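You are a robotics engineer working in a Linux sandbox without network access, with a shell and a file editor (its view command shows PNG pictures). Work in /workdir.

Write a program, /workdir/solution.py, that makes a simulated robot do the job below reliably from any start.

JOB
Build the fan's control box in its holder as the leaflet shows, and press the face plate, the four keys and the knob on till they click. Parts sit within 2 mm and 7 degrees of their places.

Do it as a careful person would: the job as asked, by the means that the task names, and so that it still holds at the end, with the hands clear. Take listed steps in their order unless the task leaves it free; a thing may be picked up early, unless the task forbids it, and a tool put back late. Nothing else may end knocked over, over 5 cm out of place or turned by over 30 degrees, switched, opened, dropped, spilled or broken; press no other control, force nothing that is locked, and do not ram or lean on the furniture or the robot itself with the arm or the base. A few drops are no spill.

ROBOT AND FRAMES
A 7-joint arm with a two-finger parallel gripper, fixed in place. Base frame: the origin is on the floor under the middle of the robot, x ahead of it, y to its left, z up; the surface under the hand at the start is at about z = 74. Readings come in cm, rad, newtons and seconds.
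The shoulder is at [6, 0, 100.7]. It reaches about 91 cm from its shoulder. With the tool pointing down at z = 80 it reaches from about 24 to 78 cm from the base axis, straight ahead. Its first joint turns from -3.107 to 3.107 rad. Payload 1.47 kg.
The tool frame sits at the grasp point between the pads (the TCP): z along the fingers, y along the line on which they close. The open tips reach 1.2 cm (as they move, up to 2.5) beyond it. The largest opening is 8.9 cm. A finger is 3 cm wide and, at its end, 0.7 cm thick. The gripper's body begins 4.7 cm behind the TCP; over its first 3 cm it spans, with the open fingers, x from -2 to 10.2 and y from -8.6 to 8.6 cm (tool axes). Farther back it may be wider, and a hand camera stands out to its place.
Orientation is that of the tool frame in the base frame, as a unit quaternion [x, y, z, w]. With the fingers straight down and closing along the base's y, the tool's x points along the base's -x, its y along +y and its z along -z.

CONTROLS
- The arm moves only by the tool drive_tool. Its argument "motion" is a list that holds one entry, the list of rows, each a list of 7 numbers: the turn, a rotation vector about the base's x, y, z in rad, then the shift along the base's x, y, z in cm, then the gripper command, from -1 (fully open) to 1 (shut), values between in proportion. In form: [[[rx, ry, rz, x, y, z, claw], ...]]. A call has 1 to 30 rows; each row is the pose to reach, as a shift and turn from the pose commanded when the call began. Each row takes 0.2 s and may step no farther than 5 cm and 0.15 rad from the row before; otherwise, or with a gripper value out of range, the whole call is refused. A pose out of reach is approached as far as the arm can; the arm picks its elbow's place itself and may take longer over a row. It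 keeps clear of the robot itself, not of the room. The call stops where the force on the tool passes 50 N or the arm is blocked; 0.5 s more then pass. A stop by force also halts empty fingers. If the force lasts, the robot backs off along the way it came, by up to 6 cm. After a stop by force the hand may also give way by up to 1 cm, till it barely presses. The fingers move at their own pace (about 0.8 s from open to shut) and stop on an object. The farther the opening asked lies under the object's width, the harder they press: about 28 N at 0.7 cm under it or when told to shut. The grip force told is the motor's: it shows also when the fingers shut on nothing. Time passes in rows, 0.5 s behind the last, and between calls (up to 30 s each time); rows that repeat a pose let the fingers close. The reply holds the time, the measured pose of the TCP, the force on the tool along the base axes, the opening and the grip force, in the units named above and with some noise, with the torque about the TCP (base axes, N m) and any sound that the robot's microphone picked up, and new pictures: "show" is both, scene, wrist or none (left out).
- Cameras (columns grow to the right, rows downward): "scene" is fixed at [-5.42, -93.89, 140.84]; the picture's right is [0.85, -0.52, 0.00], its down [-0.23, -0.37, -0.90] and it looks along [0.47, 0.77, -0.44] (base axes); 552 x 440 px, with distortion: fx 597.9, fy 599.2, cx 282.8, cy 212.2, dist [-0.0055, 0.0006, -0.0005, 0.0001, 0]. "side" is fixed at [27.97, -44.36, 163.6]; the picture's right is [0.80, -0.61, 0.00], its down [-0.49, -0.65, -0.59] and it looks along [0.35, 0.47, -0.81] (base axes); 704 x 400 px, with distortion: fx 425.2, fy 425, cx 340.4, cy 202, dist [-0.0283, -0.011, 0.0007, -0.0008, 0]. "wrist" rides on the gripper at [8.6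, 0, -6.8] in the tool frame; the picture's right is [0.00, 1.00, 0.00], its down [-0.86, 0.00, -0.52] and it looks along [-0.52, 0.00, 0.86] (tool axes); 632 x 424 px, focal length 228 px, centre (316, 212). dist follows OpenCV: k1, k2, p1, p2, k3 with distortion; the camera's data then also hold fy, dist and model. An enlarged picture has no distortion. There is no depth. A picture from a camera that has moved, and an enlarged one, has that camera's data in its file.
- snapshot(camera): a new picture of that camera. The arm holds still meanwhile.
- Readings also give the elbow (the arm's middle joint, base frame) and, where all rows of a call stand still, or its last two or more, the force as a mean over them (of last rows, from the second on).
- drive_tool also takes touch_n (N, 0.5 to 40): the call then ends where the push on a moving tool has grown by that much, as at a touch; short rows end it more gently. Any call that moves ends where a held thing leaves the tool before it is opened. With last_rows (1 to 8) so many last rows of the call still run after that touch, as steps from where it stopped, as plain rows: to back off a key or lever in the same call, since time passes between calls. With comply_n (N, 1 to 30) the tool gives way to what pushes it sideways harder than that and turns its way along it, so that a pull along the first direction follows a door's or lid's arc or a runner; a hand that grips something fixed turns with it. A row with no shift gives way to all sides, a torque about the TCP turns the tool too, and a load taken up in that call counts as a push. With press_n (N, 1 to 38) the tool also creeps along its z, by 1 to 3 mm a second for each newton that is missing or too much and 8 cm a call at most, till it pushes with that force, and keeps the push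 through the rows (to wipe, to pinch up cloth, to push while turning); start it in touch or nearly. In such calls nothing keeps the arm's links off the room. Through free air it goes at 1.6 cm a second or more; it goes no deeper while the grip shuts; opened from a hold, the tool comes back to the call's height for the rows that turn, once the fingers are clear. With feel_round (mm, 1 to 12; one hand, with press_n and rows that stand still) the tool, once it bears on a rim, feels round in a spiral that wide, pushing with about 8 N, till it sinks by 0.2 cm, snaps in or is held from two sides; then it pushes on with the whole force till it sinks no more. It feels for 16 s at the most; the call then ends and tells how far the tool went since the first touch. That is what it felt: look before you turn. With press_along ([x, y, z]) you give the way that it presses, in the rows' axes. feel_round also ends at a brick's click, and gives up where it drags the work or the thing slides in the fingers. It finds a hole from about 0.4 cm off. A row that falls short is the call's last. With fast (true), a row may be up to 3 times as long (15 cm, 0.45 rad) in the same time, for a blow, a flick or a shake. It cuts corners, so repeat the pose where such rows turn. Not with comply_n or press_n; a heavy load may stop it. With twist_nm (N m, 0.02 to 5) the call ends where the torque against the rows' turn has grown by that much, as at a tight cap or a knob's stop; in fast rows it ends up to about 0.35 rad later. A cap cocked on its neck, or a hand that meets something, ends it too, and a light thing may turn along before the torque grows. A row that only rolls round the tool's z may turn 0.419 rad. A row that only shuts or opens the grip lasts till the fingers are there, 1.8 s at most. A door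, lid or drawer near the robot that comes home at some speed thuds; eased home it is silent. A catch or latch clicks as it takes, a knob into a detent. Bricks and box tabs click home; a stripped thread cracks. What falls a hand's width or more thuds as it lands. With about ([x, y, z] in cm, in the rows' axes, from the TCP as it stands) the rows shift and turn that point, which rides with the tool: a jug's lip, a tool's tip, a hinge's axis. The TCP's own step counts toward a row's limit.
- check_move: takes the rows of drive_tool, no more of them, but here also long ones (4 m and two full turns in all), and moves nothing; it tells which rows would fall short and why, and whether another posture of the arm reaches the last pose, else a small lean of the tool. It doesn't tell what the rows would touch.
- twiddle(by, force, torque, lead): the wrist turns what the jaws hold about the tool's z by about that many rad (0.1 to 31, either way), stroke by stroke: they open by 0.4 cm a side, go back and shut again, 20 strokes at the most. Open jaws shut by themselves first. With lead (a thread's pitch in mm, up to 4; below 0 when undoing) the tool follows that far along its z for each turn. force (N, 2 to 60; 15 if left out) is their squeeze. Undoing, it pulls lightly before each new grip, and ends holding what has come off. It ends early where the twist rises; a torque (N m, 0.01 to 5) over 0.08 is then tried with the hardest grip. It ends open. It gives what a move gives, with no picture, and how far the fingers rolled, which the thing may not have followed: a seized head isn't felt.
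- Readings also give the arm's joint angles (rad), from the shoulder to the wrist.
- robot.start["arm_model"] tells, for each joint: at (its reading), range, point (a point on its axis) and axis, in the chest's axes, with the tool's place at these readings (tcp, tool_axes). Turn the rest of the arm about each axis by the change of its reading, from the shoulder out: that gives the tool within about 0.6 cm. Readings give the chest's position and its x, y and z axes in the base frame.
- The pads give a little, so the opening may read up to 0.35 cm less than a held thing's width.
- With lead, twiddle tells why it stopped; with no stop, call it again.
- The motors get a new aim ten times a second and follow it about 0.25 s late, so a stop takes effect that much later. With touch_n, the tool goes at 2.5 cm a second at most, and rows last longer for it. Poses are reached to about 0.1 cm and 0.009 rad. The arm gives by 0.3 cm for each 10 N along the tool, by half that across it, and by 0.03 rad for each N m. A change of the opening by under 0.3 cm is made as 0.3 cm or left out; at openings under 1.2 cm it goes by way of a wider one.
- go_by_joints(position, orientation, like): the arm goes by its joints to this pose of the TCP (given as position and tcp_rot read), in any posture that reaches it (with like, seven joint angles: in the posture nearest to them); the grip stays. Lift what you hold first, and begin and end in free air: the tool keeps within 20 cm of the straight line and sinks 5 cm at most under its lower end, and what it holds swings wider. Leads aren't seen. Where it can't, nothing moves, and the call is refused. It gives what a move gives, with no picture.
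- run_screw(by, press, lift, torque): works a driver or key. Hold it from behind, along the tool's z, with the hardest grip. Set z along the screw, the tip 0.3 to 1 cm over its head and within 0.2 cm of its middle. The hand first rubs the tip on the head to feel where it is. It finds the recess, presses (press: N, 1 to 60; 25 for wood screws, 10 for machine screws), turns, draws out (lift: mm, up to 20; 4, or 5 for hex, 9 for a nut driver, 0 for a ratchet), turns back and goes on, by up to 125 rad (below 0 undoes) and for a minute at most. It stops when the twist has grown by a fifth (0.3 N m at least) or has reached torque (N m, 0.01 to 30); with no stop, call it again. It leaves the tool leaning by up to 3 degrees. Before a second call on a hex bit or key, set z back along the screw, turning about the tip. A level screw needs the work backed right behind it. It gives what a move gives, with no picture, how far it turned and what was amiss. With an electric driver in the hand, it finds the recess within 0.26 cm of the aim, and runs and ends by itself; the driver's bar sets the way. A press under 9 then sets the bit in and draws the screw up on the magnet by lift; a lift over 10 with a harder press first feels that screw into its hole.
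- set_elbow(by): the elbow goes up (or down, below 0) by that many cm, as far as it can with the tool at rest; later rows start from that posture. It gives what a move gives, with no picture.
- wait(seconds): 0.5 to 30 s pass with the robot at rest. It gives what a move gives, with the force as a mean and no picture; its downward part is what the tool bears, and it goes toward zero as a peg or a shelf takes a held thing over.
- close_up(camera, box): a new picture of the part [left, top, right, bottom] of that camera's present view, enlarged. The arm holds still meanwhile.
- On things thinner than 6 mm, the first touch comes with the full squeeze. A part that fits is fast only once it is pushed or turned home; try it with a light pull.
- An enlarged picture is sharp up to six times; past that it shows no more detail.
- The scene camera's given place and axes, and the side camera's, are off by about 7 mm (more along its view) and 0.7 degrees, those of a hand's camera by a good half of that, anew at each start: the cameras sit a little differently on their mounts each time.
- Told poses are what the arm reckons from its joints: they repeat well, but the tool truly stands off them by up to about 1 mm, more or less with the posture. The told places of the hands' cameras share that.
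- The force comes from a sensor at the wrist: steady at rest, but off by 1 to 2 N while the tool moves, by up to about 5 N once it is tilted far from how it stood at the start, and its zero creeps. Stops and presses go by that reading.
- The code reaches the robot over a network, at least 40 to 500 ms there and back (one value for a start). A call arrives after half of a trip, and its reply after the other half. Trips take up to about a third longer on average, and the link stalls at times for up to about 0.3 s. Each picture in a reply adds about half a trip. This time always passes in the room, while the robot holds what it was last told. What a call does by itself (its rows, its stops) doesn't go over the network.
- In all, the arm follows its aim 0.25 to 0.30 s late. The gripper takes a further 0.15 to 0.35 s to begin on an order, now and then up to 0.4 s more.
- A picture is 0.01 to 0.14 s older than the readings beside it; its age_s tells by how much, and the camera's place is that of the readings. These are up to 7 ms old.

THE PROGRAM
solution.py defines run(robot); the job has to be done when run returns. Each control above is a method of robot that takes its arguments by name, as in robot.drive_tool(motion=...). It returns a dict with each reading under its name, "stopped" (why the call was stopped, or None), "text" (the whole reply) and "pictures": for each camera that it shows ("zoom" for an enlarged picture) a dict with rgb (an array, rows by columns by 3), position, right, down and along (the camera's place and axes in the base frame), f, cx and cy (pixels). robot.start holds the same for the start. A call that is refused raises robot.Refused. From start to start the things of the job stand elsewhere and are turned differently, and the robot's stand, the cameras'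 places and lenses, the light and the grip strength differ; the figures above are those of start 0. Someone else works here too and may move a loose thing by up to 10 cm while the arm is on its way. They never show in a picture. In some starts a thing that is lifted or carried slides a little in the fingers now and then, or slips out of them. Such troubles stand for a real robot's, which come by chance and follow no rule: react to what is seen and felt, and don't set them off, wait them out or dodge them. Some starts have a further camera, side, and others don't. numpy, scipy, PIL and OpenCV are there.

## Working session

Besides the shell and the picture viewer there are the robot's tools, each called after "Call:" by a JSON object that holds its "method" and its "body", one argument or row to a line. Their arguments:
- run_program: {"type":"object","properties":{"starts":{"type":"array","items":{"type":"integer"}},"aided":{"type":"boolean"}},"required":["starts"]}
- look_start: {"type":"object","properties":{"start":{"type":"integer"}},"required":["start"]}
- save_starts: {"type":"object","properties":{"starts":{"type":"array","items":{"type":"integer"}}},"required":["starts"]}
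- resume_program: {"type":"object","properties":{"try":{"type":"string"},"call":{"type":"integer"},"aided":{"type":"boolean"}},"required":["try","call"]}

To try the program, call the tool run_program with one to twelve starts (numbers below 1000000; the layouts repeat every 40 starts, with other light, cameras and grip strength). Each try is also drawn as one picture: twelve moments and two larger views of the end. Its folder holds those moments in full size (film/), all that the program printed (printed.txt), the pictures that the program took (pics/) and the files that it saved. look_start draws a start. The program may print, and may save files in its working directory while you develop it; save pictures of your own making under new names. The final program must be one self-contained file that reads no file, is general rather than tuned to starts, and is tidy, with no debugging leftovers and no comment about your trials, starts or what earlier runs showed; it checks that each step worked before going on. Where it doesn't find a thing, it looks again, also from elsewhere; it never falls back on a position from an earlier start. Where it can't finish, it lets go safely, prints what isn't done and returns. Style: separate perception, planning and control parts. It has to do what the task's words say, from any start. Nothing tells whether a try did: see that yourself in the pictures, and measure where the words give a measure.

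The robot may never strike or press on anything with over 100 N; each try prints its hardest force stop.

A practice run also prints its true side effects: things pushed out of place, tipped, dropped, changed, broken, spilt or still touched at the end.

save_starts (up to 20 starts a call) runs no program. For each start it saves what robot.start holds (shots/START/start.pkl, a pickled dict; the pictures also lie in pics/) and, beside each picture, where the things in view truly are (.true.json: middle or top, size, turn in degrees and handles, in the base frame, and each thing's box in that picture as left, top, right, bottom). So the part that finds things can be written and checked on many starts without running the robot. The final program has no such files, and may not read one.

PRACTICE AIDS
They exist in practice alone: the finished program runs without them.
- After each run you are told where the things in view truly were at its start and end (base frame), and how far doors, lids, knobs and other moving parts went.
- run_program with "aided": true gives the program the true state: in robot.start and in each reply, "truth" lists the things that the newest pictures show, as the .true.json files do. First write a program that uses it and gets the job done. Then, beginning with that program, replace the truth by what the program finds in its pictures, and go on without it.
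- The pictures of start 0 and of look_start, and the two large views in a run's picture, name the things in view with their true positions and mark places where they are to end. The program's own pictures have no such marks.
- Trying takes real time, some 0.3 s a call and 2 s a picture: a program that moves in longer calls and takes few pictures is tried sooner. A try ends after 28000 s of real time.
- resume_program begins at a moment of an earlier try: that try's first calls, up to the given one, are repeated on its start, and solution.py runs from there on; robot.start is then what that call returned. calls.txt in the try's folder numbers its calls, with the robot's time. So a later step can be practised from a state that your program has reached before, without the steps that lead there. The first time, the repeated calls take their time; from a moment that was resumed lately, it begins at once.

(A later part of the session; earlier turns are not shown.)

```bash
cd /workdir; cat src/35_recognising.py src/40_planning.py
```

```text
# ======================================================================================
# Perception: close looks
# ======================================================================================

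def silhouette(view, shape, pose):
    """A mask of the pixels that show the shape, without those of the hand."""
    outside = np.ones(view.rgb.shape[:2], np.float32)
    for low, high in shape.bounds:
        inset = 0.05
        cover(outside, view, apply(pose, corners(low + inset, high - inset)))
    return (outside == 0) & (Survey.open_part(view, None) > 0)


def colour_fits(thing, pose, view, table):
    """Whether the picture shows the thing's colour where the pose puts it."""
    inside = silhouette(view, thing.shape, pose)
    if not inside.any():
        return False
    maps = tints(view, table)
    if thing.kind == 'key':
        # Glare washes out a key's top, but its rim keeps the colour.
        shares = {tint: maps[tint][inside].mean() for tint in ('red', 'yellow', 'blue')}
        shares['white'] = min(0.08, 0.5 * maps['white'][inside].mean())
        return max(shares, key=shares.get) == thing.tint and shares[thing.tint] > 0.05
    return maps['table'][inside].mean() < 0.45


def turned_guesses(thing, guess):
    """The poses to try for a thing that the survey has placed roughly."""
    if thing.symmetry == 0:
        yaws = [0.0]
    elif thing.shape.size[0] < 5:
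        yaws = np.arange(0, thing.symmetry, 7.5 * DEG)
    else:
        yaws = np.add.outer(np.arange(0, thing.symmetry - 0.1, np.pi), np.arange(-4, 5) * 1.5 * DEG).ravel()
    return [guess @ turn(z=yaw) for yaw in yaws]


def recognise(thing, guesses, view, others, span):
    """The best fit of the thing to one picture, from guesses that are good to within span."""
    fits = []
    for pose in scan(thing.shape, guesses, [view], span, others)[:4]:
        flat = refine(thing.shape, pose, [view], FLAT, others, 0.2)
        loose = refine(thing.shape, flat.pose, [view], FREE, others, 0.2)
        if tilt_of(pose) > DEG:
            loose = refine(thing.shape, refine(thing.shape, pose, [view], FREE, others, 0.35).pose, [view], FREE, others)
        leaning = tilt_of(pose) > DEG or flat.support < 0.65 and loose.strength > flat.strength + 0.15
        fits.append(loose if leaning else flat)
    return max(fits, key=lambda fit: fit.strength)


def leaning_guesses(scene, thing, guesses):
    """The ways in which a thing near these poses may rest on other things."""
    found = {}
    for (number, guess), x, y in product(enumerate(guesses), (-0.6, 0, 0.6), (-0.6, 0, 0.6)):
        pose = scene.settled(thing, shift(x, y) @ guess)
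        heights = apply(pose, thing.shape.corners)[:, 2]
        if heights.min() > scene.table_z + 0.1 or np.ptp(heights) > np.ptp(apply(guess, thing.shape.corners)[:, 2]) + 0.1:
            found.setdefault((number, *np.round(heights / 0.3)), shift(-x, -y) @ pose)
    return list(found.values())


def sight_holder(view, guess):
    """The holder's pose in a picture whose camera may be off its told place by a centimetre or so."""
    holder = SHAPES['holder']
    ray = guess[:3, 3] - view.camera[:3, 3]

    def guesses(pose, depths, yaws):
        return [shift(*(ray / ray[2] * depth)) @ pose @ turn(z=yaw * DEG) for depth, yaw in product(depths, yaws)]

    rough = scan(holder, guesses(guess, np.arange(-2, 2.1, 0.5), np.arange(-4, 4.1, 2)), [view], 2.6, step=0.2)[0]
    fits = []
    for pose in scan(holder, guesses(rough, np.arange(-1.5, 1.6, 0.25), (-1, 0, 1)), [view], 0.9, step=0.09)[:6]:
        for reach in (0.3, 0.15):
            fit = refine(holder, pose, [view], UNCALIBRATED, reach=reach)
            pose = fit.pose
        fits.append(fit)
    return max(fits, key=lambda fit: fit.strength)


def resting(pose, shape, heights):
    """The pose without its tilt, on the nearest of the heights."""
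    x, y, z = apply(pose, shape.middle)
    return place(x, y, min(heights, key=lambda height: abs(height + shape.middle[2] - z)), yaw_of(pose))


def pinpoint(thing, views, others, heights):
    """The exact pose from views that differ by a shift of the hand: at rest on one of the heights, or leaning."""
    shape = thing.visible
    ray = thing.centre - views[0].camera[:3, 3]
    start = scan(shape, [shift(*(ray / ray[2] * dz)) @ thing.pose for dz in np.arange(-5, 6) * 0.04],
                 views[1:], 0, others, 0.03)[0]
    loose = refine(shape, start, views, FREE, others, 0.15)
    rest = resting(loose.pose, shape, heights)
    flat = refine(shape, resting(loose.pose, shape, [loose.pose[2, 3]]), views, LEVEL, others, 0.1, rest)
    leaning = tilt_of(loose.pose) > 1.5 * DEG or abs(loose.pose[2, 3] - rest[2, 3]) > 0.25
    return loose if leaning and loose.strength > flat.strength + 0.05 else flat


def squared_up(thing, found, planned):
    """A grasped thing's pose in the tool frame, given that the fingers centre it and turn it flush."""
    middle = thing.shape.middle
    x, _, z = apply(found, middle) - apply(planned, middle)
    up = found[:3, 2], planned[:3, 2]
    pitch = wrap(np.arctan2(up[0][0], up[0][2]) - np.arctan2(up[1][0], up[1][2]))
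    return nudged(planned, np.array([x, 0, z, 0, pitch, 0]), middle)


class Eyes:
    """Takes the wrist camera's pictures."""

    def __init__(self, robot, arm):
        self.robot, self.arm = robot, arm
        self.mount = np.eye(4)
        self.frame = self.view(robot.start, 'wrist').in_hand()

    def view(self, reply, name):
        return View(reply['pictures'][name], self.arm.pose, self.arm.gap, self.mount)

    def wide(self):
        return self.view(self.robot.snapshot(camera='wrist'), 'wrist')

    def zoom(self, points, margin=0.5):
        """An enlarged picture that holds the points and margin (cm) round them."""
        local = apply(inv(self.arm.pose @ self.frame.told @ self.mount), points)
        spots, size = self.frame.pixels(local), self.frame.size
        border = margin * self.frame.f / max(local[:, 2].min(), 5)
        low, high = np.clip(spots.min(0) - border, 0, size), np.clip(spots.max(0) + border, 0, size)
        half = size / 2 * np.clip(((high - low) / size).max(), 1 / 6, 0.9)
        middle = np.clip((low + high) / 2, half, size - half)
        box = [int(round(value)) for value in (*(middle - half), *(middle + half))]
        return self.view(self.robot.close_up(camera='wrist', box=box), 'zoom')


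# ======================================================================================
# Planning
# ======================================================================================

SHOULDER = np.array([6.0, 0.0, 100.7])
CRUISE = 6.5        # height over the table of the lowest point of hand and load on their way
RAKE_GAP = 4.4


class Stuck(Exception):
    """Something can't be done."""


def bearing(point):
    return np.arctan2(point[1] - SHOULDER[1], point[0] - SHOULDER[0])


def lean_and_roll(pose):
    """A tool pose's lean (a level rotation vector) and its turn about the vertical.

    The roll is counted so that it passes no stop of the wrist: half a turn more than the tool's
    bearing has the camera on the side away from the robot."""
    axis = np.cross(-UP, pose[:3, 2])
    size = np.linalg.norm(axis)
    lean = axis / max(size, 1e-9) * np.arctan2(size, -pose[2, 2])
    middle = bearing(pose[:3, 3]) + np.pi
    return lean, middle + wrap(yaw_of(turn(*-lean) @ pose @ inv(TOOL_DOWN)) - middle)


def wrist_twist(pose):
    """How far the wrist is turned from the middle of its range."""
    return abs(lean_and_roll(pose)[1] - bearing(pose[:3, 3]) - np.pi)


def reachable(pose, twist=140 * DEG):
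    flange = pose[:3, 3] - 24.7 * pose[:3, 2] - SHOULDER
    across = flange - (flange @ pose[:3, 2]) * pose[:3, 2]
    wrist = flange - 7.6 * across / np.linalg.norm(across)
    return np.linalg.norm(wrist) < 64.0 and np.hypot(*flange[:2]) > 20 and wrist_twist(pose) <= twist


def lifted(pose, height):
    """A tool pose raised by that much, as nearly straight up as can be without moving across the fingers."""
    way = UP - pose[2, 1] * pose[:3, 1]
    return shift(*(way * height / way[2])) @ pose


def between(start, end, step, roll=None, turn_step=0.13):
    """Tool poses from start (left out) to end, at most step apart; roll is the start's, if known."""
    (lean0, roll0), (lean1, roll1) = lean_and_roll(start), lean_and_roll(end)
    roll0 = roll0 if roll is None else roll
    way = end[:3, 3] - start[:3, 3]
    angle = abs(roll1 - roll0) + np.linalg.norm(lean1 - lean0)
    count = int(np.ceil(max(np.linalg.norm(way) / step, angle / turn_step, 1e-6)))
    return [shift(*(start[:3, 3] + t * way)) @ turn(*(lean0 + t * (lean1 - lean0)))
            @ turn(z=roll0 + t * (roll1 - roll0)) @ TOOL_DOWN for t in np.arange(1, count + 1) / count]


class Scene:
    """What is known to stand on the table."""

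    def __init__(self, table_z):
        self.table_z = table_z
        self.things = []

    def the(self, kind):
        return next(thing for thing in self.things if thing.kind == kind)

    def standing(self, *but):
        return [thing for thing in self.things if thing.pose is not None and thing not in but]

    def supposing(self, thing, pose):
        """A scene and a thing like these, but with the thing elsewhere."""
        scene, moved = copy.copy(self), replace(thing, pose=pose)
        scene.things = [moved if other is thing else other for other in self.things]
        return scene, moved

    def rest_heights(self, thing):
        """The heights at which a loose thing's underside may rest."""
        raised = {'bar': SHAPES['block'].size[2], 'contact': RACK_FLOOR, 'rail': RACK_FLOOR}
        return [self.table_z] + ([self.table_z + raised[thing.kind]] if thing.kind in raised else [])

    def surface(self, points, *but):
        """The height of whatever lies under each of the points."""
        heights = np.full(len(points), self.table_z)
        for thing in self.standing(*but):
            if thing.kind != 'leaflet' and tilt_of(thing.pose) < 20 * DEG:
                local = apply(inv(thing.pose), points)[:, :2]
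                for low, high in thing.shape.bounds:
                    over = ((local > low[:2]) & (local < high[:2])).all(1)
                    heights[over] = np.maximum(heights[over], thing.pose[2, 3] + high[2])
        return heights

    def settled(self, thing, pose):
        """The pose that a thing takes when it is let down, level, at this place and tips onto what is under it."""
        level = turn(z=-yaw_of(pose)) @ pose
        half = np.ptp(apply(level, thing.shape.corners), axis=0) / 2
        grid = np.meshgrid(*(np.linspace(-h, h, int(np.clip(h / 0.12, 5, 25))) for h in half[:2]), [0.0])
        offsets = apply(turn(z=yaw_of(pose)), np.stack(grid, -1).reshape(-1, 3))
        foot = apply(pose, thing.shape.middle) - half[2] * UP
        heights = self.surface(foot + offsets, thing)
        height, rise_x, rise_y = heights[0], 0.0, 0.0
        if np.ptp(heights) > 0:
            height, rise_x, rise_y = linprog([1, 0, 0], -np.c_[np.ones(len(offsets)), offsets[:, :2]], -heights,
                                             bounds=(None, None)).x
        return shift(*foot[:2], height) @ turn(np.arctan(rise_y), -np.arctan(rise_x)) @ shift(*-foot) @ pose

    def hiding(self, thing, *but):
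        """Shapes and poses of the things that may hide some of this one."""
        return [(other.shape, other.pose) for other in self.standing(thing, *but) if other.kind != 'leaflet'
                and np.linalg.norm(other.centre - thing.centre) < 6 + (other.shape.size[0] + thing.shape.size[0]) / 2]

    def clearance(self, points, *but):
        """The room between the points and the things, up to 2 cm; roughly known ones get a wider berth."""
        room = 2.0
        for thing in self.standing(*but):
            berth = 0.0 if thing.exact else 0.5
            local = apply(inv(thing.pose), points)
            local = local[((local > thing.shape.low - room - berth) & (local < thing.shape.high + room + berth)).all(1)]
            if len(local):
                room = min(room, thing.shape.distance(local).min() - berth)
        return room

    def hand_room(self, pose, gap, *but):
        points = apply(pose, hand_shape(round(gap, 1)).body)
        return -1.0 if points[:, 2].min() < self.table_z else self.clearance(points, *but)


def plan_route(scene, start, end, bulk, load=None):
    """Poses that lead from start to end: up, across (round the leaflet if need be) and down.

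    bulk holds points of the hand and its load in the tool frame."""
    def raised(pose, extra=0.0):
        lack = scene.table_z + CRUISE + extra - apply(pose, bulk)[:, 2].min()
        return shift(z=max(lack, 0)) @ pose

    def drawn_in(pose, by):
        return shift(-by * np.cos(bearing(pose[:3, 3])), -by * np.sin(bearing(pose[:3, 3]))) @ pose

    def free(route):
        for a, b in zip(route, route[1:]):
            for pose in between(a, b, 3.0, turn_step=0.25)[:-1]:
                points = apply(pose, bulk)
                if not reachable(pose, np.pi) or points[:, 2].min() < scene.table_z + CRUISE - 1.2:
                    return False
                if scene.clearance(points, load) < 0.3:
                    return False
        return True

    for extra in (0, 2, 5):
        first, last = raised(start, extra), raised(end, extra)
        for by_first, by_last in ((0, 0), (0, 10), (10, 0), (10, 10), (20, 20), (-8, -8)):
            route = [first, drawn_in(first, by_first), drawn_in(last, by_last), last]
            if free(route):
                return route + [end]
    raise Stuck('no free way was found for the hand')


def camera_pose(eye, roll, lean):
    """The tool pose that has the camera at eye, leaning so that the camera looks more downward."""
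    pose = turn(z=roll) @ TOOL_DOWN @ turn(y=lean)
    return shift(*(eye - apply(pose, CAMERA_IN_TOOL[:3, 3]))) @ pose


def overlook(scene, radius, angle, height):
    """The tool pose that has the camera look straight down from a place given round the shoulder."""
    eye = np.r_[SHOULDER[:2] + radius * np.array([np.cos(angle), np.sin(angle)]), scene.table_z + height]
    return camera_pose(eye, angle + np.pi, 31 * DEG)


def plan_look(scene, point, height, gap, twists=(0, -45, 45, -90, 90)):
    """A tool pose from which the camera looks down on the point, as steeply as can be."""
    outward = np.array([np.cos(bearing(point)), np.sin(bearing(point)), 0])
    for back in (0, 4, 8, 14):
        for lean in (12, 25, 38) if back < 8 else (38, 52):
            for twist in twists:
                eye = np.r_[point[:2], scene.table_z + height] - back * outward
                pose = camera_pose(eye, bearing(point) + np.pi + twist * DEG, lean * DEG)
                if reachable(pose) and scene.hand_room(pose, gap) > 1.0:
                    return pose
    raise Stuck('no place was found to look from')


@dataclass
class Step:
    """One part's way into the box."""
    kind: str
    tint: str
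    base: str           # the thing that it is lined up with
    seat: np.ndarray    # its place, in the frame of that thing
    entry: float        # how far above its place it first meets something
    grips: list         # (turn of the hand, x, y, height of the finger tips) in the seated part's frame
    snaps: bool = False


def leaflet_steps():
    """The steps as the leaflet shows them."""
    def across(offsets, tips):
        return [(yaw, x, 0, tips) for x in offsets for yaw in (0, np.pi)]

    steps = [Step('case', 'cream', 'holder', shift(z=HOLDER_FLOOR), 0.8, across((0, 1.5, -1.5, 3, -3), 0.92))]
    steps += [Step('stem', 'black', 'case', shift(x, 0, CASE_FLOOR), 1.2, [(0, 0, 0, 2.3)]) for x in STEM_X]
    steps += [Step('bar', 'steel', 'case', shift(-3, 0, CASE_TOP), 2.8, across((0, 1.2, -1.2, 2.4, -2.4), 0.04))]
    steps += [Step('contact', 'orange', 'case', shift(x, CONTACT_Y, CASE_FLOOR), 0.9, [(-np.pi / 2, 0, -1.15, 1.4)])
              for x in STEM_X[:3]]
    steps += [Step('rail', 'yellow', 'case', shift(-3, RAIL_Y, CASE_FLOOR), 0.6, [(0, 5.1, 0, 1.7), (np.pi, -5.1, 0, 1.7)]),
              Step('timer', 'metal', 'case', shift(TIMER_X, 0, CASE_FLOOR), 0.7, across((0,), 1.35)),
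              Step('lamp', 'orange', 'case', shift(LAMP_X, 0, CASE_FLOOR), 1.0, across((0.45,), 2.4)),
              Step('plate', 'grey', 'case', shift(z=CASE_TOP), 2.9, across((0, 1.5, -1.5, 3, -3), 0.4), True)]
    steps += [Step('key', tint, 'plate', shift(x, 0, 2.05), 0.75, [(0, -0.4, 0, 0.55)], True)
              for tint, x in zip(('blue', 'yellow', 'white', 'red'), STEM_X)]
    return steps + [Step('knob', 'black', 'plate', shift(TIMER_X, 0, 1.85), 1.05, across((0,), 0.4), True)]


@dataclass
class Grasp:
    tool: np.ndarray    # the tool's pose in the part's frame
    width: float
    opening: float
    seat_turn: float = 0.0    # by how much the part's frame is turned once it is seated


def width_across(thing, yaw):
    if thing.symmetry == 0:
        return thing.shape.size[0]
    return abs(np.sin(yaw)) * thing.shape.size[0] + abs(np.cos(yaw)) * thing.shape.size[1]


def like_turns(thing):
    """The turns about its z that leave a part as it was."""
    return np.arange(0, 2 * np.pi - 0.01, thing.symmetry or 15 * DEG)


def widest_opening(scene, thing, pose, width):
    """An opening with which the fingers get round the thing, and the room that they have then."""
    for spare in (1.4, 0.7):
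        room = scene.hand_room(pose, width + spare, thing)
        if room > 0.25:
            break
    return width + spare, room


def plan_grasp(scene, thing, step):
    """The best grasp that suits both where the thing stands and its seat, or None."""
    seat = scene.the(step.base).pose @ step.seat
    options = []
    for rank, (yaw, x, y, tips) in enumerate(step.grips):
        width = width_across(thing, yaw)
        tool = shift(x, y, tips + tip_reach(width)) @ turn(z=yaw) @ TOOL_DOWN
        if not reachable(seat @ tool):
            continue
        for like in like_turns(thing):
            pose = thing.pose @ turn(z=like) @ tool
            if reachable(pose) and reachable(shift(z=CRUISE) @ pose):
                opening, room = widest_opening(scene, thing, pose, width)
                if room > 0.1:
                    merit = min(room, 0.8) + 0.3 * (opening - width) - 0.03 * rank - 0.1 * wrist_twist(pose)
                    options.append((merit, Grasp(turn(z=like) @ tool, width, opening, -like)))
    return max(options, key=lambda option: option[0], default=(0, None))[1]


def plan_any_grasp(scene, thing):
    """The best grasp that will do to move the thing, with the hand leaning if need be, or None."""
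    length, _, height = thing.shape.size
    square = np.arange(4) * np.pi / 2
    options = []
    for yaw in np.arange(24) * 15 * DEG if length < 5 else square[::2]:
        width = width_across(thing, yaw)
        askew = np.abs(wrap(yaw, np.pi / 2)) if thing.symmetry else 0.0
        for lean in np.array([0, 15, 25, 35, 45]) * DEG:
            for station in [0.0] if length < 5 else np.array([0, -0.15, 0.15, -0.3, 0.3, -0.42, 0.42]) * length:
                for low, back in product({min(0.1 * height, 0.2), max(height - 2.4, 0.04), max(height - 1.3, 0.04)},
                                         (1.6, 1.0, 0.4, 2.6)):
                    covered = height - low - 0.1 - (back if length < 5 else 0.1) * np.tan(lean)
                    if covered < min(0.6, 0.5 * height):
                        continue
                    corner = shift(station, 0, low) @ turn(z=yaw) @ shift(x=back) @ TOOL_DOWN @ turn(y=lean)
                    merit = min(covered, 1.2) - 1.5 * lean - 2.5 * askew - 0.1 * abs(station) - 0.2 * abs(back - 1.3)
                    options.append((merit, corner @ shift(1.6, 0, -tip_reach(width)), width))
    options = [(merit - 0.1 * wrist_twist(thing.pose @ tool), tool, width) for merit, tool, width in options
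               if reachable(thing.pose @ tool) and reachable(shift(z=CRUISE) @ thing.pose @ tool)]
    options.sort(key=lambda option: -option[0])
    for least in (0.3, 0.1):
        for _, tool, width in options:
            opening, room = widest_opening(scene, thing, thing.pose @ tool, width)
            if room > least:
                return Grasp(tool, width, opening)
    return None


def plan_set_down(scene, thing, hold, near, gap):
    """Upright poses on free table, well within reach and nearest to a point first, for a thing held so."""
    spots = [SHOULDER[:2] + radius * np.array([np.cos(angle), np.sin(angle)])
             for radius in range(36, 66, 3) for angle in np.arange(-36, 50, 4) * DEG]
    outline = thing.shape.skin(1.0)
    for spot in sorted(spots, key=lambda spot: np.linalg.norm(spot - near[:2])):
        poses = [place(*spot, scene.table_z, yaw) for yaw in np.arange(12) * 30 * DEG]
        for pose in sorted(poses, key=lambda pose: wrist_twist(pose @ inv(hold)))[:3]:
            around = np.concatenate([apply(pose, outline + (x, y, 0)) for x in (-2, 2) for y in (-2, 2)])
            if (reachable(pose @ inv(hold)) and scene.clearance(around, thing) > 1.0
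                    and scene.hand_room(shift(z=0.1) @ pose @ inv(hold), gap, thing) > 1.0):
                yield pose
                break


def plan_rake(scene, thing):
    """For a long part out of reach: tool poses that set the fingers behind it and draw it nearer, or None."""
    outward = thing.pose[:3, 1] * np.sign(thing.pose[:3, 1] @ (thing.centre - SHOULDER))
    behind = np.r_[thing.centre[:2], scene.table_z + 0.15] + outward * (thing.shape.size[1] / 2 + 0.5)
    outline = apply(thing.pose, thing.shape.skin(1.0))
    way = 0
    while way < 8 and scene.clearance(outline - (way + 1) * outward, thing) > 0.3:
        way += 1
        if plan_any_grasp(*scene.supposing(thing, shift(*((1 - way) * outward)) @ thing.pose)):
            break
    for lean in np.array([15, 25, 35, 45]) * DEG:
        corner = shift(*(behind + outward * thing.shape.size[2] * np.tan(lean)))
        pose = (corner @ turn(z=np.arctan2(outward[1], outward[0]) + np.pi) @ TOOL_DOWN @ turn(y=lean)
                @ shift(1.6, 0, -tip_reach(RAKE_GAP)))
        if way and reachable(pose) and scene.hand_room(pose, RAKE_GAP, thing) > 0.2:
            return pose, shift(*(-(way + 0.5) * outward)) @ pose
    return None
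```

```bash
cd /workdir; cat src/50_control.py src/60_job.py
```

```text
# ======================================================================================
# Control
# ======================================================================================

class Slipped(Exception):
    """What was held has left the fingers."""


class Arm:
    """Drives the tool and keeps its latest readings."""

    def __init__(self, robot):
        self.robot = robot
        self.reply = robot.start
        self.aim = self.pose    # the commanded pose, from which rows count
        self.claw = self.claw_for(self.gap)
        self.held = None        # the opening on what is held
        self.snaps = 0          # how many have been heard

    @staticmethod
    def claw_for(gap):
        return float(np.clip(1 - 2 * gap / WIDEST, -1, 1))

    @property
    def pose(self):
        pose = shift(*self.reply['position'])
        pose[:3, :3] = Rotation.from_quat(self.reply['tcp_rot']).as_matrix()
        return pose

    @property
    def gap(self):
        return max(self.reply['finger_gap'], 0.0)

    @property
    def roll(self):
        """The turn about the vertical, with the whole turns that the last joint has in it."""
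        rough = bearing(self.pose[:3, 3]) + np.pi - self.reply['joint angles'][6]
        return rough + wrap(lean_and_roll(self.pose)[1] - rough)

    def drive(self, poses, **options):
        """One call through the poses.  Tells whether it ran to its end."""
        here = self.aim
        rows = [[*rotation_of(pose @ inv(here)), *(pose[:3, 3] - here[:3, 3]), self.claw] for pose in poses]
        self.reply = self.robot.drive_tool(motion=[[[float(value) for value in row] for row in rows]], **options)
        bent = not self.reply['stopped'] and np.linalg.norm(self.reply['force']) > 4
        self.aim = poses[-1] if bent else self.pose
        self.snaps += any('snap' in line for line in self.reply['text'].splitlines() if line.startswith('heard'))
        if self.held and self.gap < 0.5 * self.held:
            self.held = None
            raise Slipped
        return not self.reply['stopped']

    def move(self, *goals, step=4.0, **options):
        """Goes through the goals in straight lines.  Tells whether nothing stopped it."""
        poses, start, roll = [], self.aim, self.roll
        for goal in goals:
            poses += between(start, goal, step, roll)
            start, roll = goal, None
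        poses += [goals[-1]] * 2     # the arm settles meanwhile
        return all(self.drive(poses[first:first + 28], **options) for first in range(0, len(poses), 28))

    def rise(self, height, step=1.5):
        return self.move(shift(z=height) @ self.pose, step=step)

    def feel_to(self, goal, force, step=0.3):
        """Goes towards the goal till it touches something.  Tells whether it did."""
        return not self.move(goal, step=step, touch_n=force)

    def open_to(self, gap):
        self.claw, self.held = self.claw_for(gap), None
        self.drive([self.aim])

    def shut(self):
        self.open_to(0.0)


# ======================================================================================
# The job
# ======================================================================================

TABLE_Z = 74.0      # about; the close views of the holder correct it
NARROW = 0.6        # the opening with which the fingers hide least


class Mislaid(Exception):
    """The part isn't where it was thought to be."""


class Job:
    def __init__(self, robot):
        self.arm = Arm(robot)
        self.eyes = Eyes(robot, self.arm)
        self.scene = Scene(TABLE_Z)
        self.steps = leaflet_steps()
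        self.table = None       # the table's colour
        self.load = None        # the thing in the hand
        self.hold = None        # its pose in the tool frame

    # ---- getting about

    def travel(self, goal):
        bulk = hand_shape(round(self.arm.gap, 1)).body[::3]
        if self.load:
            bulk = np.concatenate([bulk, apply(self.hold, self.load.shape.corners)])
        *way, _ = plan_route(self.scene, self.arm.pose, goal, bulk, self.load)
        if not self.arm.move(*way, step=2.5 if self.load else 4.0):
            raise Stuck(f'the arm was stopped: {self.arm.reply["stopped"]}')
        return way[-1][2, 3] - goal[2, 3] < 0.01 or not self.arm.feel_to(goal, 5, 0.5)

    # ---- finding things

    def overview(self):
        """Wide pictures of the whole table."""
        views = []
        way = 1 if self.arm.pose[1, 3] < 0 else -1
        for radius, bearings in ((42, (-42, -10, 22, 54)), (68, (52, 30, 8, -14, -36))):
            for angle in np.array(bearings[::way]) * DEG:
                self.travel(overlook(self.scene, radius, angle, 28))
                views.append(self.eyes.wide())
        return views

    def calibrate(self, guess):
        """Finds the holder exactly, and with it how the camera sits and how high the table is."""
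        holder = Thing('holder', 'wood')
        views, poses = [], []
        for twist, lean, height, back in ((0, 12, 24, 0), (-90, 12, 24, 0), (0, 0, 18, -8), (90, 12, 24, 0), (0, 35, 25, 7)):
            angle = bearing(guess[:3, 3])
            eye = guess[:3, 3] + (-back * np.cos(angle), -back * np.sin(angle), height)
            self.travel(camera_pose(eye, angle + np.pi + twist * DEG, lean * DEG))
            view = self.eyes.zoom(apply(guess, holder.shape.corners), 2.0)
            fit = sight_holder(view, guess)
            if fit.support > 0.7:
                views.append(view)
                poses.append(fit.pose)
        if len(views) < 3:
            return None
        fingers = []
        for gap in (4.4, NARROW):
            self.arm.open_to(gap)
            fingers.append(self.eyes.zoom(apply(self.arm.pose, corners((-1.6, -3.6, -1.5), (1.6, 3.6, 2.5)))))
        mount, fit = calibrate(views, poses, fingers)
        if fit.support < 0.65:
            return None
        pose = fit.pose
        self.eyes.mount, self.scene.table_z = mount, pose[2, 3]
        if pose[:2, 1] @ (pose[:2, 3] - SHOULDER[:2]) < 0:
            pose = pose @ turn(z=np.pi)
        holder.pose, holder.exact = pose, True
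        return holder

    def inspect(self, thing, guess, span=1.0):
        """Takes a close look for the thing at a rough place.  Tells whether it is there."""
        thing.pose, thing.exact, thing.racked = guess, False, False
        size = np.linalg.norm(thing.shape.size[:2])
        self.travel(plan_look(self.scene, thing.centre, 18.5 + 0.3 * size, self.arm.gap))
        view = self.eyes.zoom(apply(guess, thing.shape.corners), span + 0.7)
        guesses = [pose for height in self.scene.rest_heights(thing)
                   for pose in turned_guesses(thing, resting(guess, thing.shape, [height]))]
        fit = recognise(thing, guesses, view, self.scene.hiding(thing), span)
        if fit.support < 0.75 and (leaning := leaning_guesses(self.scene, thing, turned_guesses(thing, guess))):
            other = recognise(thing, leaning, view, self.scene.hiding(thing), span)
            fit = other if other.strength > fit.strength + 0.08 else fit
        thing.exact = fit.support > 0.55 and colour_fits(thing, fit.pose, view, self.table)
        thing.pose = fit.pose if thing.exact else None
        return thing.exact

    def find(self, thing, survey):
        for _, guess in survey.candidates(thing):
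            if self.inspect(thing, guess):
                survey.claim(thing.shape, thing.pose)
                return True
        return False

    def survey(self, views):
        """A survey in which the places of all known things are ruled out."""
        survey = Survey(views, self.table, self.scene.table_z, self.scene.the('leaflet').pose)
        for thing in self.scene.standing():
            survey.claim(thing.shape, thing.pose)
        return survey

    def search(self, thing, near):
        """Looks for a thing round the point where it last was, and then all over the table."""
        thing.pose = None
        self.arm.open_to(NARROW)
        if near is not None:
            views = []
            for aside in (-9, 0, 9):
                angle, radius = bearing(near), np.clip(np.linalg.norm((near - SHOULDER)[:2]) - abs(aside) / 2, 38, 68)
                self.travel(overlook(self.scene, radius, angle + aside / radius, 24))
                views.append(self.eyes.wide())
            if self.find(thing, self.survey(views)):
                return
        if not self.find(thing, self.survey(self.overview())):
            raise Stuck(f'the {thing.name} was not found')

    def find_racks(self, survey):
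        """Finds the two racks, and the contacts and the rail that stand in one of them."""
        rack, spare = Thing('contact rack', 'rack'), Thing('spare rack', 'rack')
        places = [pose for _, pose in survey.patches('rack', 1.3, 19, 2.8, 2)]
        metal = survey.layer('orange', 2.0) + survey.layer('yellow', 2.0)
        places.sort(key=lambda pose: -metal[survey.footprint(rack.shape, pose, 0)].mean())
        for thing, guess in zip((rack, spare), places):
            self.scene.things.append(thing)
            if not self.inspect(thing, guess, 1.5):
                thing.pose = guess
            survey.claim(thing.shape, thing.pose, 0.6)
        if rack.pose is None:
            raise Stuck('the rack of the contacts was not found')
        copper = survey.layer('orange', 2.0) - survey.layer('yellow', 2.0)
        if (copper * apply(inv(rack.pose), survey.grid)[..., 0])[survey.footprint(rack.shape, rack.pose, 0)].sum() > 0:
            rack.pose = rack.pose @ turn(z=np.pi)
        for kind, tint, x in [('contact', 'orange', x) for x in RACK_CONTACT_X] + [('rail', 'yellow', RACK_RAIL_X)]:
            self.scene.things.append(Thing(kind, tint, rack.pose @ shift(x, 0, RACK_FLOOR), exact=True, racked=True))

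    def take_stock(self):
        """Finds the holder and all parts."""
        self.arm.open_to(NARROW)
        views = self.overview()
        self.table = table_colour(views)
        survey = Survey(views, self.table, self.scene.table_z)
        leaflet = Thing('leaflet', 'paper', survey.leaflet())
        self.scene.things.append(leaflet)
        holder = next(filter(None, (self.calibrate(guess) for _, guess in survey.candidates(Thing('holder', 'wood')))), None)
        if holder is None:
            raise Stuck('the holder was not found')
        self.scene.things.append(holder)
        for view in views:
            view.mount = self.eyes.mount
        leaflet.pose = Survey(views, self.table, self.scene.table_z).leaflet()
        survey = Survey(views, self.table, self.scene.table_z, leaflet.pose)
        survey.claim(holder.shape, holder.pose, 0.0)
        self.find_racks(survey)
        parts = [Thing(step.kind, step.tint) for step in self.steps if step.kind not in ('contact', 'rail')]
        for thing in sorted(parts + [Thing('block', 'wood')], key=lambda thing: -np.prod(thing.shape.size[:2])):
            self.scene.things.append(thing)
            self.find(thing, survey)

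    # ---- picking up

    def look_over(self, thing, goal):
        """Two pictures of the thing with the hand turned as for the grasp: from above, and from just short of it."""
        tips = apply(goal, hand_shape(round(self.arm.gap, 1)).body)[:, 2].min()
        high = shift(z=self.scene.table_z + CRUISE - tips) @ goal
        ahead = (apply(inv(goal), apply(thing.pose, thing.shape.corners))[:, 0].max() - 1.5) * goal[:3, 0]
        offset = (goal[:3, 3] + ahead - apply(high, CAMERA_IN_TOOL[:3, 3])) * (1, 1, 0)
        choices = [shift(*(share * offset)) @ high for share in (1, 0.7, 0.4, -0.5, 0)]
        self.travel(next(pose for pose in choices
                         if pose is choices[-1] or reachable(pose) and self.scene.hand_room(pose, self.arm.gap) > 0.5))
        others = self.scene.hiding(thing)
        above = self.eyes.zoom(apply(thing.pose, thing.shape.corners), 0.8)
        rough = scan(thing.visible, [thing.pose], [above], 0.2 if thing.racked else 0.35, others, 0.05)[0]
        fit = refine(thing.visible, rough, [above], FLAT, others)
        if fit.support < 0.45:
            raise Mislaid
        thing.pose = fit.pose
        top = apply(thing.pose, thing.shape.corners)[:, 2].max()
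        self.travel(lifted(goal, top + 0.6 - tips))
        near = self.eyes.zoom(apply(thing.pose, thing.shape.corners), 0.8)
        fit = pinpoint(thing, [above, near], others, self.scene.rest_heights(thing))
        if fit.support < 0.4:
            raise Mislaid
        thing.pose = fit.pose

    def pick(self, thing, grasp):
        self.arm.open_to(grasp.opening)
        self.look_over(thing, thing.pose @ grasp.tool)
        goal = thing.pose @ grasp.tool
        self.arm.move(lifted(goal, self.arm.pose[2, 3] - goal[2, 3]))
        if self.arm.feel_to(goal, 3) and self.arm.pose[2, 3] - goal[2, 3] > 0.25:
            self.arm.rise(3)
            raise Mislaid
        self.arm.shut()
        if not min(thing.shape.size[:2]) - 0.25 < self.arm.gap < grasp.width + 0.3:
            self.arm.open_to(grasp.opening)
            self.arm.rise(3)
            raise Mislaid
        view = self.eyes.zoom(apply(thing.pose, thing.shape.corners), 0.8)
        around = [(shape, inv(view.tool) @ pose) for shape, pose in self.scene.hiding(thing)]
        expected = squared_up(thing, inv(view.tool) @ thing.pose, inv(grasp.tool))
        self.hold = refine(thing.visible, expected, [view.in_hand()], GRIPPED, around).pose
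        thing.racked = False
        self.load, self.arm.held = thing, self.arm.gap
        self.arm.rise(1.2, 0.4)

    def check_hold(self, view):
        """Follows a slide of the load in the fingers."""
        fit = refine(self.load.shape, self.hold, [view.in_hand()], SLID, (), 0.1)
        if fit.support < 0.55:
            rough = scan(self.load.shape, [nudged(self.hold, np.array([0, 0, 0, 0, pitch, 0]), self.load.shape.middle)
                                           for pitch in np.arange(-15, 16, 3) * DEG], [view.in_hand()], 0.8, (), 0.05, (0, 2))[0]
            fit = refine(self.load.shape, rough, [view.in_hand()], SLID, (), 0.1)
        if np.abs(apply(fit.pose, self.load.shape.corners) - apply(self.hold, self.load.shape.corners)).max() > 0.12:
            self.hold = fit.pose

    def set_down(self, grasp):
        """Stands the load on a free part of the table."""
        thing = self.load
        spot = next(plan_set_down(self.scene, thing, self.hold, self.arm.pose[:3, 3], grasp.opening), None)
        if spot is None:
            raise Stuck(f'there is no room to put the {thing.name} down')
        self.travel(shift(z=0.7) @ spot @ inv(self.hold))
        self.arm.feel_to(shift(z=-0.5) @ spot @ inv(self.hold), 2, 0.1)
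        self.release(self.arm.gap)
        self.arm.rise(thing.shape.size[2] + 1)
        self.inspect(thing, spot)

    def bring_near(self, thing):
        """Moves a part that can't be grasped rightly where it stands to where it can."""
        grasp = plan_any_grasp(self.scene, thing)
        if grasp:
            self.pick(thing, grasp)
            self.set_down(grasp)
            return
        stroke = plan_rake(self.scene, thing) if thing.shape.size[0] > 5 else None
        if stroke is None:
            raise Stuck(f'the {thing.name} is out of reach')
        self.arm.open_to(RAKE_GAP)
        self.travel(stroke[0])
        self.arm.feel_to(stroke[1], 8, 0.4)
        guess = shift(*(self.arm.pose[:3, 3] - stroke[0][:3, 3])) @ thing.pose
        self.arm.move(shift(*(0.1 * (stroke[0] - stroke[1])[:3, 3])) @ self.arm.pose)
        self.arm.rise(3)
        self.inspect(thing, guess, 1.8)

    def release(self, width):
        self.load.pose = self.arm.pose @ self.hold
        self.arm.open_to(width + 0.6)
        self.load = None

    # ---- putting in

    def insert(self, step, grasp):
        thing, base = self.load, self.scene.the(step.base)

        def goal(height):
            return shift(z=height) @ base.pose @ step.seat @ turn(z=grasp.seat_turn) @ inv(self.hold)

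        def sight():
            thing.pose = self.arm.pose @ self.hold
            points = np.concatenate([apply(pose, thing.shape.corners) for pose in (thing.pose, base.pose @ step.seat)])
            return self.eyes.zoom(points, 2.5)

        def locate_base(view):
            others = [(other.shape, other.pose) for other in self.scene.standing(base)
                      if other.built_in or other is thing]
            rough = scan(base.shape, [base.pose], [view], 0.25, others, 0.04)[0]
            base.pose = refine(base.shape, rough, [view], FLAT, others, 0.1).pose

        if step.kind == 'plate':
            self.travel(shift(*(7 * base.pose[:3, 1] * -1)) @ goal(step.entry + 1.5))
            locate_base(sight())
        self.travel(goal(step.entry + 0.6))
        view = sight()
        self.check_hold(view)
        if step.kind != 'plate':
            locate_base(view)
        for _ in range(2):
            self.arm.move(goal(step.entry + 0.3))
            points = apply(self.hold, thing.shape.corners)
            if np.abs(apply(self.arm.pose, points) - apply(goal(0), points))[:, :2].max() < 0.07:
                break
        for attempt in range(3):
            self.arm.feel_to(goal(-0.35), 6, 0.15)
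            short = self.arm.pose[2, 3] - goal(0)[2, 3]
            if short < (step.entry + 0.2 if step.kind == 'knob' else 0.35):
                break
            self.arm.move(goal(step.entry + 0.6), step=1.0)
            view = sight()
            self.check_hold(view)
            locate_base(view)
            self.arm.move(goal(step.entry + 0.3))
        else:
            raise Stuck(f'the {thing.name} does not go in')
        self.release(grasp.width)
        self.arm.rise(step.entry + 3)
        thing.pose, thing.built_in = base.pose @ step.seat @ turn(z=grasp.seat_turn), True

    def press(self, step, thing):
        """Presses a part home with the shut fingers."""
        self.arm.shut()
        spot, yaw = ((-0.6, 2.1), 0) if step.kind == 'plate' else ((0, 0), -np.pi / 2)
        top = self.scene.the(step.base).pose @ step.seat @ shift(*spot, thing.shape.size[2])
        goal = top @ shift(z=tip_reach(0)) @ turn(z=yaw) @ TOOL_DOWN
        self.travel(shift(z=1.2 if step.kind == 'knob' else 0.6) @ goal)
        heard = self.arm.snaps
        # The arm gives outward under a push from below, so the stroke leans inward.
        inward = -0.1 * np.array([np.cos(bearing(goal[:3, 3])), np.sin(bearing(goal[:3, 3])), 0])
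        for force in (12, 24, 34, 40):
            self.arm.feel_to(shift(*(3.2 * (inward - UP))) @ goal, force, 0.15)
            self.arm.move(shift(z=0.5) @ goal, step=1.5)
            if self.arm.snaps > heard:
                return
        raise Stuck(f'the {thing.name} did not click')

    def build_in(self, step):
        parts = [thing for thing in self.scene.things
                 if (thing.kind, thing.tint) == (step.kind, step.tint) and not thing.built_in]
        for _ in range(8):
            known = [thing for thing in parts if thing.pose is not None]
            if not known:
                self.search(parts[0], None)
                continue
            thing, grasp = next(((thing, grasp) for thing in known if (grasp := plan_grasp(self.scene, thing, step))),
                                (known[0], None))
            near = thing.centre
            try:
                if grasp is None:
                    self.bring_near(thing)
                    continue
                self.pick(thing, grasp)
                heard = self.arm.snaps
                self.insert(step, grasp)
            except Mislaid:
                self.search(thing, near)
                continue
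            except Slipped:
                self.load = None
                self.search(thing, self.arm.pose[:3, 3])
                continue
            if step.snaps and self.arm.snaps == heard:
                self.press(step, thing)
            return
        raise Stuck(f'no way to grasp the {step.kind}')


def run(robot):
    job = Job(robot)
    job.take_stock()
    for step in job.steps:
        job.build_in(step)
    job.arm.rise(12, 4)
```

```bash
cd /workdir; cat dev/debug.py dev/ed.py dev/ev.sh dev/f.sh dev/show.py; ls runs; nproc; free -m
```

```text
# ---------------------------------------------------------------- development hooks
import os, sys, time, traceback, pickle, base64, zlib
_LOG = open('log.txt', 'w')
_N = dict(call=0, pic=0)
def L(*a):
    print(f'[{_N["call"]}]', *a, file=_LOG); _LOG.flush()
def P(p):
    r = rotation_of(p @ turn(z=-yaw_of(p))) / DEG
    return f'({p[0,3]:.3f},{p[1,3]:.3f},{p[2,3]:.3f}|{yaw_of(p)/DEG:.2f}' + (f' t{r[0]:.1f},{r[1]:.1f})' if np.abs(r).max() > .05 else ')')
def PH(p):
    return P(TOOL_DOWN @ p)
def _kind(shape):
    return next((k for k, s in SHAPES.items() if s is shape), 'hand')
class _Proxy:
    def __init__(s, r): s._r = r; s.start = r.start; s.Refused = r.Refused
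    def __getattr__(s, n):
        f = getattr(s._r, n)
        def g(**k):
            _N['call'] += 1
            r = f(**k)
            if n in ('close_up', 'snapshot') and r.get('truth') and _N.get('job') and _N['job'].load:
                j = _N['job']; T = r['truth']; T = T['things'] if isinstance(T, dict) else T
                want = apply(j.arm.pose @ j.hold, j.load.shape.middle)
                t = min(T, key=lambda t: np.linalg.norm(np.array(t['centre']) - want), default=None)
                if t and np.linalg.norm(np.array(t['centre']) - want) < 2 and j.load.kind in t['name']:
                    L('   TRUTH', t['name'], 'off(tool)', np.round(j.arm.pose[:3, :3].T @ (np.array(t['centre']) - want), 2), 'yaw', t['yaw'], 'tilt', t['tilt'])
            if n == 'drive_tool':
                if r['stopped'] and 'touch' not in r['stopped'] and 'as much' not in r['stopped']: L('   STOP', r['text'][:900].replace('\n', ' | '))
                o = {a: b for a, b in k.items() if a != 'motion'}
                t = r['text']
                snd = [l for l in t.split('\n') if any(w in l.lower() for w in ('sound', 'click', 'thud', 'heard', 'micro'))]
                if o or r['stopped'] or snd or len(k['motion'][0]) <= 3:
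                    L('   drive', len(k['motion'][0]), o or '', r['position'], r['tcp_rot'] if len(k['motion'][0]) == 3 else '', 'F', r['force'], 'gap', r['finger_gap'], (r['stopped'] or '')[:200], *snd)
            return r
        return g
_vi = View.__init__
def _vinit(s, picture, tool, gap, mount):
    _vi(s, picture, tool, gap, mount); s.id = _N['call']; s.gap = gap; s.tool0 = tool
View.__init__ = _vinit
_FITS = []
_refine = refine
def refine(shape, pose, views, sigma, others=(), reach=0.15, expected=None):
    fit = _refine(shape, pose, views, sigma, others, reach, expected)
    hand = views[0].tool is not views[0].tool0
    _FITS.append(dict(n=len(_FITS), kind=_kind(shape), start=pose, pose=fit.pose, views=[(v.id, v.tool0, v.gap, v.mount) for v in views], hand=hand,
                      sigma=sigma, others=[(_kind(a), b) for a, b in others], reach=reach, expected=expected, support=fit.support, strength=fit.strength,
                      caller=sys._getframe(1).f_code.co_name))
    if _FITS[-1]['caller'] != 'recognise':
        L(f'  fit#{len(_FITS)-1} {_FITS[-1]["caller"]} {_kind(shape)} v{[v.id for v in views]}', (PH if hand else P)(fit.pose), f's{fit.support:.2f}/{fit.strength:.2f}')
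    return fit
_recognise = recognise
def recognise(thing, *a, **k):
    fit = _recognise(thing, *a, **k)
    n = next(f['n'] for f in _FITS[::-1] if f['pose'] is fit.pose)
    L(f'  fit#{n} recognise {thing.name}', P(fit.pose), f's{fit.support:.2f}/{fit.strength:.2f}')
    return fit
def _show(a):
    if isinstance(a, (Thing,)): return a.name
    if isinstance(a, Step): return f'{a.tint} {a.kind} x{a.seat[0,3]}'
    if isinstance(a, Grasp): return f'grasp{P(a.tool @ inv(TOOL_DOWN))} w{a.width:.1f} o{a.opening:.1f}'
    if isinstance(a, np.ndarray) and a.shape == (4, 4): return P(a if a[2, 2] > 0 else a @ inv(TOOL_DOWN))
    if isinstance(a, (int, float, str, bool, np.bool_, type(None))): return str(a)
    return ''
def _wrap(cls, name):
    f = getattr(cls, name)
    def g(s, *a, **k):
        L(name, *map(_show, a)); _N['job'] = s
        try:
            r = f(s, *a, **k)
        except Exception as e:
            L(' !', name, type(e).__name__, e)
            if name == 'build_in' and isinstance(e, Stuck) and a[0].kind not in ('case', 'plate'):
                print('SKIP', a[0].kind, e)
                if s.load: s.arm.rise(3); s.load.pose = None; s.set_down(Grasp(None, s.arm.gap, s.arm.gap + 1))
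                return
            raise
        if r is not None: L(' =', name, _show(r))
        if name == 'calibrate': L('mount', np.round(s.eyes.mount[:3, 3], 3), np.round(rotation_of(s.eyes.mount), 4), 'table', s.scene.table_z)
        if name in ('build_in', 'take_stock'): _save(s, name == 'build_in' and s.steps.index(a[0]) + 1 or 0)
        return r
    setattr(cls, name, g)
def _save(job, k):
    st = dict(k=k, call=_N['call'], mount=job.eyes.mount, table=job.table, z=job.scene.table_z, claw=job.arm.claw,
              things=[dict(t.__dict__) for t in job.scene.things])
    pickle.dump(st, open(f'state{k:02d}.pkl', 'wb')); L('STATE', k, 'call', _N['call'], 'cpu', round(time.process_time()), 't', job.arm.reply['time'], 'MB', __import__('resource').getrusage(0).ru_maxrss // 1024)
    if k == globals().get('STOP_AFTER'): raise KeyboardInterrupt
_QUIET = ('__init__', 'travel', 'bulk', 'survey')
for _n in [n for n, f in vars(Job).items() if callable(f) and n not in _QUIET and not isinstance(f, staticmethod)]: _wrap(Job, _n)
_run = run
def run(robot):
    np.set_printoptions(suppress=True, linewidth=200)
    if globals().get('RESUME'):
        st = pickle.loads(zlib.decompress(base64.b64decode(RESUME))); _N['call'] = st['call']
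        if 'wrist' not in (robot.start.get('pictures') or {}):
            robot.start['pictures'] = robot.snapshot(camera='wrist')['pictures']; _N['call'] += 1
        def take_stock(job):
            job.eyes.mount, job.table, job.scene.table_z, job.arm.claw = st['mount'], st['table'], st['z'], st['claw']
            job.scene.things = [Thing(**t) for t in st['things']]
        Job.take_stock = take_stock
        bi = Job.build_in
        Job.build_in = lambda job, step: bi(job, step) if job.steps.index(step) >= st['k'] else None
    try:
        _run(_Proxy(robot))
    except KeyboardInterrupt:
        pass
    except Exception:
        L(traceback.format_exc()); print(traceback.format_exc()[-100:])
    pickle.dump(_FITS, open('fits.pkl', 'wb'))
Step.__eq__ = lambda a, b: a is b
def sub(p,*pairs):
    import glob
    p=glob.glob('/workdir/'+p+'*')[0]; s=open(p).read()
    for a,b in zip(pairs[::2],pairs[1::2]):
        assert a in s,(p,a); s=s.replace(a,b)
    open(p,'w').write(s)
def cut(p,a,b,new):
    import glob
    p=glob.glob('/workdir/'+p+'*')[0]; s=open(p).read(); i=s.index(a); j=s.index(b,i) if b else len(s)
    open(p,'w').write(s[:i]+new+s[j:])
#!/bin/bash
# ev.sh RUNPREFIX : notable events per run
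for d in /workdir/runs/$1*; do echo "== $(basename $d) $(grep STATE $d/log.txt | tail -1 | cut -d' ' -f2-)"
awk '/\] build_in /{step=$3" "$4" "$5} / ! (look_over|insert|press|search|set_down|bring_near|check|build_in|stand)|\] bring_near|\] search|STOP|= find False|Traceback/{l=$0; sub(/time: .*chest axes: [^|]*\|/,"",l); print substr(l,1,110)" <"step">"}' $d/log.txt
grep TRUTH $d/log.txt | sed 's/\[ */[/g' | awk '{s=$0; sub(/.*off\(tool\) \[/,"",s); split(s,a,/[] ]+/); if (a[1]^2+a[2]^2+a[3]^2>0.03 || $NF>2) print}'
done
f () 
{ 
    awk -v a=$2 -v b=$3 '{n=substr($1,2)+0} n>=a&&n<=b' runs/$1/log.txt | grep -vE "check_hold $" | sed -e 's/ stopped in row.*as much.*got/ TOUCH/' -e "s/{'touch_n': \([0-9.]*\)}/T\1/" -e 's/  */ /g' | cut -c1-${4:-150}
}
"""show.py RUN fit[:view] ... -> v/m.png  (model edges over the pictures); options c=cols s=scale z=crop px raw"""
import sys,glob,json,pickle; sys.path.insert(0,'/workdir/dev')
from sol import *
def rundir(r): return glob.glob(f'/workdir/runs/{r}*')[0]
def getview(d,i,tool,gap,mount,hand=False):
    calls=[int(l.split()[0]) for l in open(d+'/calls.txt') if 'snapshot' in l or 'close_up' in l]
    fs=sorted((x for x in glob.glob(f'{d}/pics/*.png') if 'zoom' in x or 'wrist' in x),key=lambda x:int(x.split('/')[-1].split('_')[0]))
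    f=dict(zip(calls[::-1],fs[::-1]))[i]
    c=json.load(open(f[:-4]+'.json')); c['rgb']=cv2.imread(f)[:,:,::-1].copy(); v=View(c,tool,gap,mount); v.id=i
    return v.in_hand() if hand else v
def getfit(d,n):
    f=pickle.load(open(d+'/fits.pkl','rb'))[n]
    f['V']=[getview(d,*v,f['hand']) for v in f['views']]; f['shape']=SHAPES[f['kind']]; f['O']=[(SHAPES[k],p) for k,p in f['others'] if k in SHAPES]
    return f
def overlay(v,shape,pose,others=(),size=400,label='',raw=False,pad=25,gain=1.0):
    pts,sp,n,_=visible_edges(v,shape,pose,others,4.0); c=v.project(apply(pose,shape.corners))
    lo=np.clip(c.min(0)-pad,0,v.size); hi=np.clip(c.max(0)+pad,0,v.size); h=max((hi-lo).max(),40); m=(lo+hi)/2; k=size/h
    A=np.float32([[k,0,size/2-k*m[0]],[0,k,size/2-k*m[1]]])
    im=cv2.warpAffine((255*(v.rgb/255.)**gain).astype('u1'),A,(size,size),flags=cv2.INTER_CUBIC)
    if not raw:
        for p in sp@A[:,:2].T+A[:,2]: cv2.circle(im,(int(p[0]*16),int(p[1]*16)),12,(255,0,255),-1,cv2.LINE_AA,4)
    cv2.putText(im,label,(3,14),0,.45,(255,255,0),1); return im
def sheet(ims,cols):
    ims=ims+[ims[0]*0]*(-len(ims)%cols)
    cv2.imwrite('/workdir/v/m.png',np.vstack([np.hstack(ims[i:i+cols]) for i in range(0,len(ims),cols)])[:,:,::-1])
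if __name__=='__main__':
    d=rundir(sys.argv[1]); o=dict(c=3,s=400,g=0.7,p=25); ims=[]
    for a in sys.argv[2:]:
        if '=' in a: o[a[0]]=float(a[2:]); continue
        raw=a.endswith('r'); a=a.rstrip('r'); f=getfit(d,int(a.split(':')[0]))
        for v in (f['V'] if ':' not in a else [f['V'][int(a.split(':')[1])]]):
            ims.append(overlay(v,f['shape'],f['pose'],f['O'],int(o['s']),f'#{f["n"]} {f["kind"]} v{v.id} {f["support"]:.2f}',raw,o['p'],o['g']))
    sheet(ims,min(int(o['c']),len(ims)))
002_start0
003_start0
004_start0
005_start4
006_start0
007_start0
008_start0
009_start0
009_start2
009_start4
009_start5
010_start0
011_start0
012_start0
013_start0
014_start0
015_start0
016_start0
017_start0
018_start1
018_start2
018_start3
018_start4
018_start5
018_start6
019_start1
019_start10
019_start11
019_start12
019_start13
019_start14
019_start2
019_start5
019_start6
019_start7
019_start8
019_start9
020_start0
021_start2
021_start5
021_start6
021_start8
021_start9
022_start6
2
               total        used        free      shared  buff/cache   available
Mem:            3984         281        3767          13         119        3702
Swap:              0           0           0
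```

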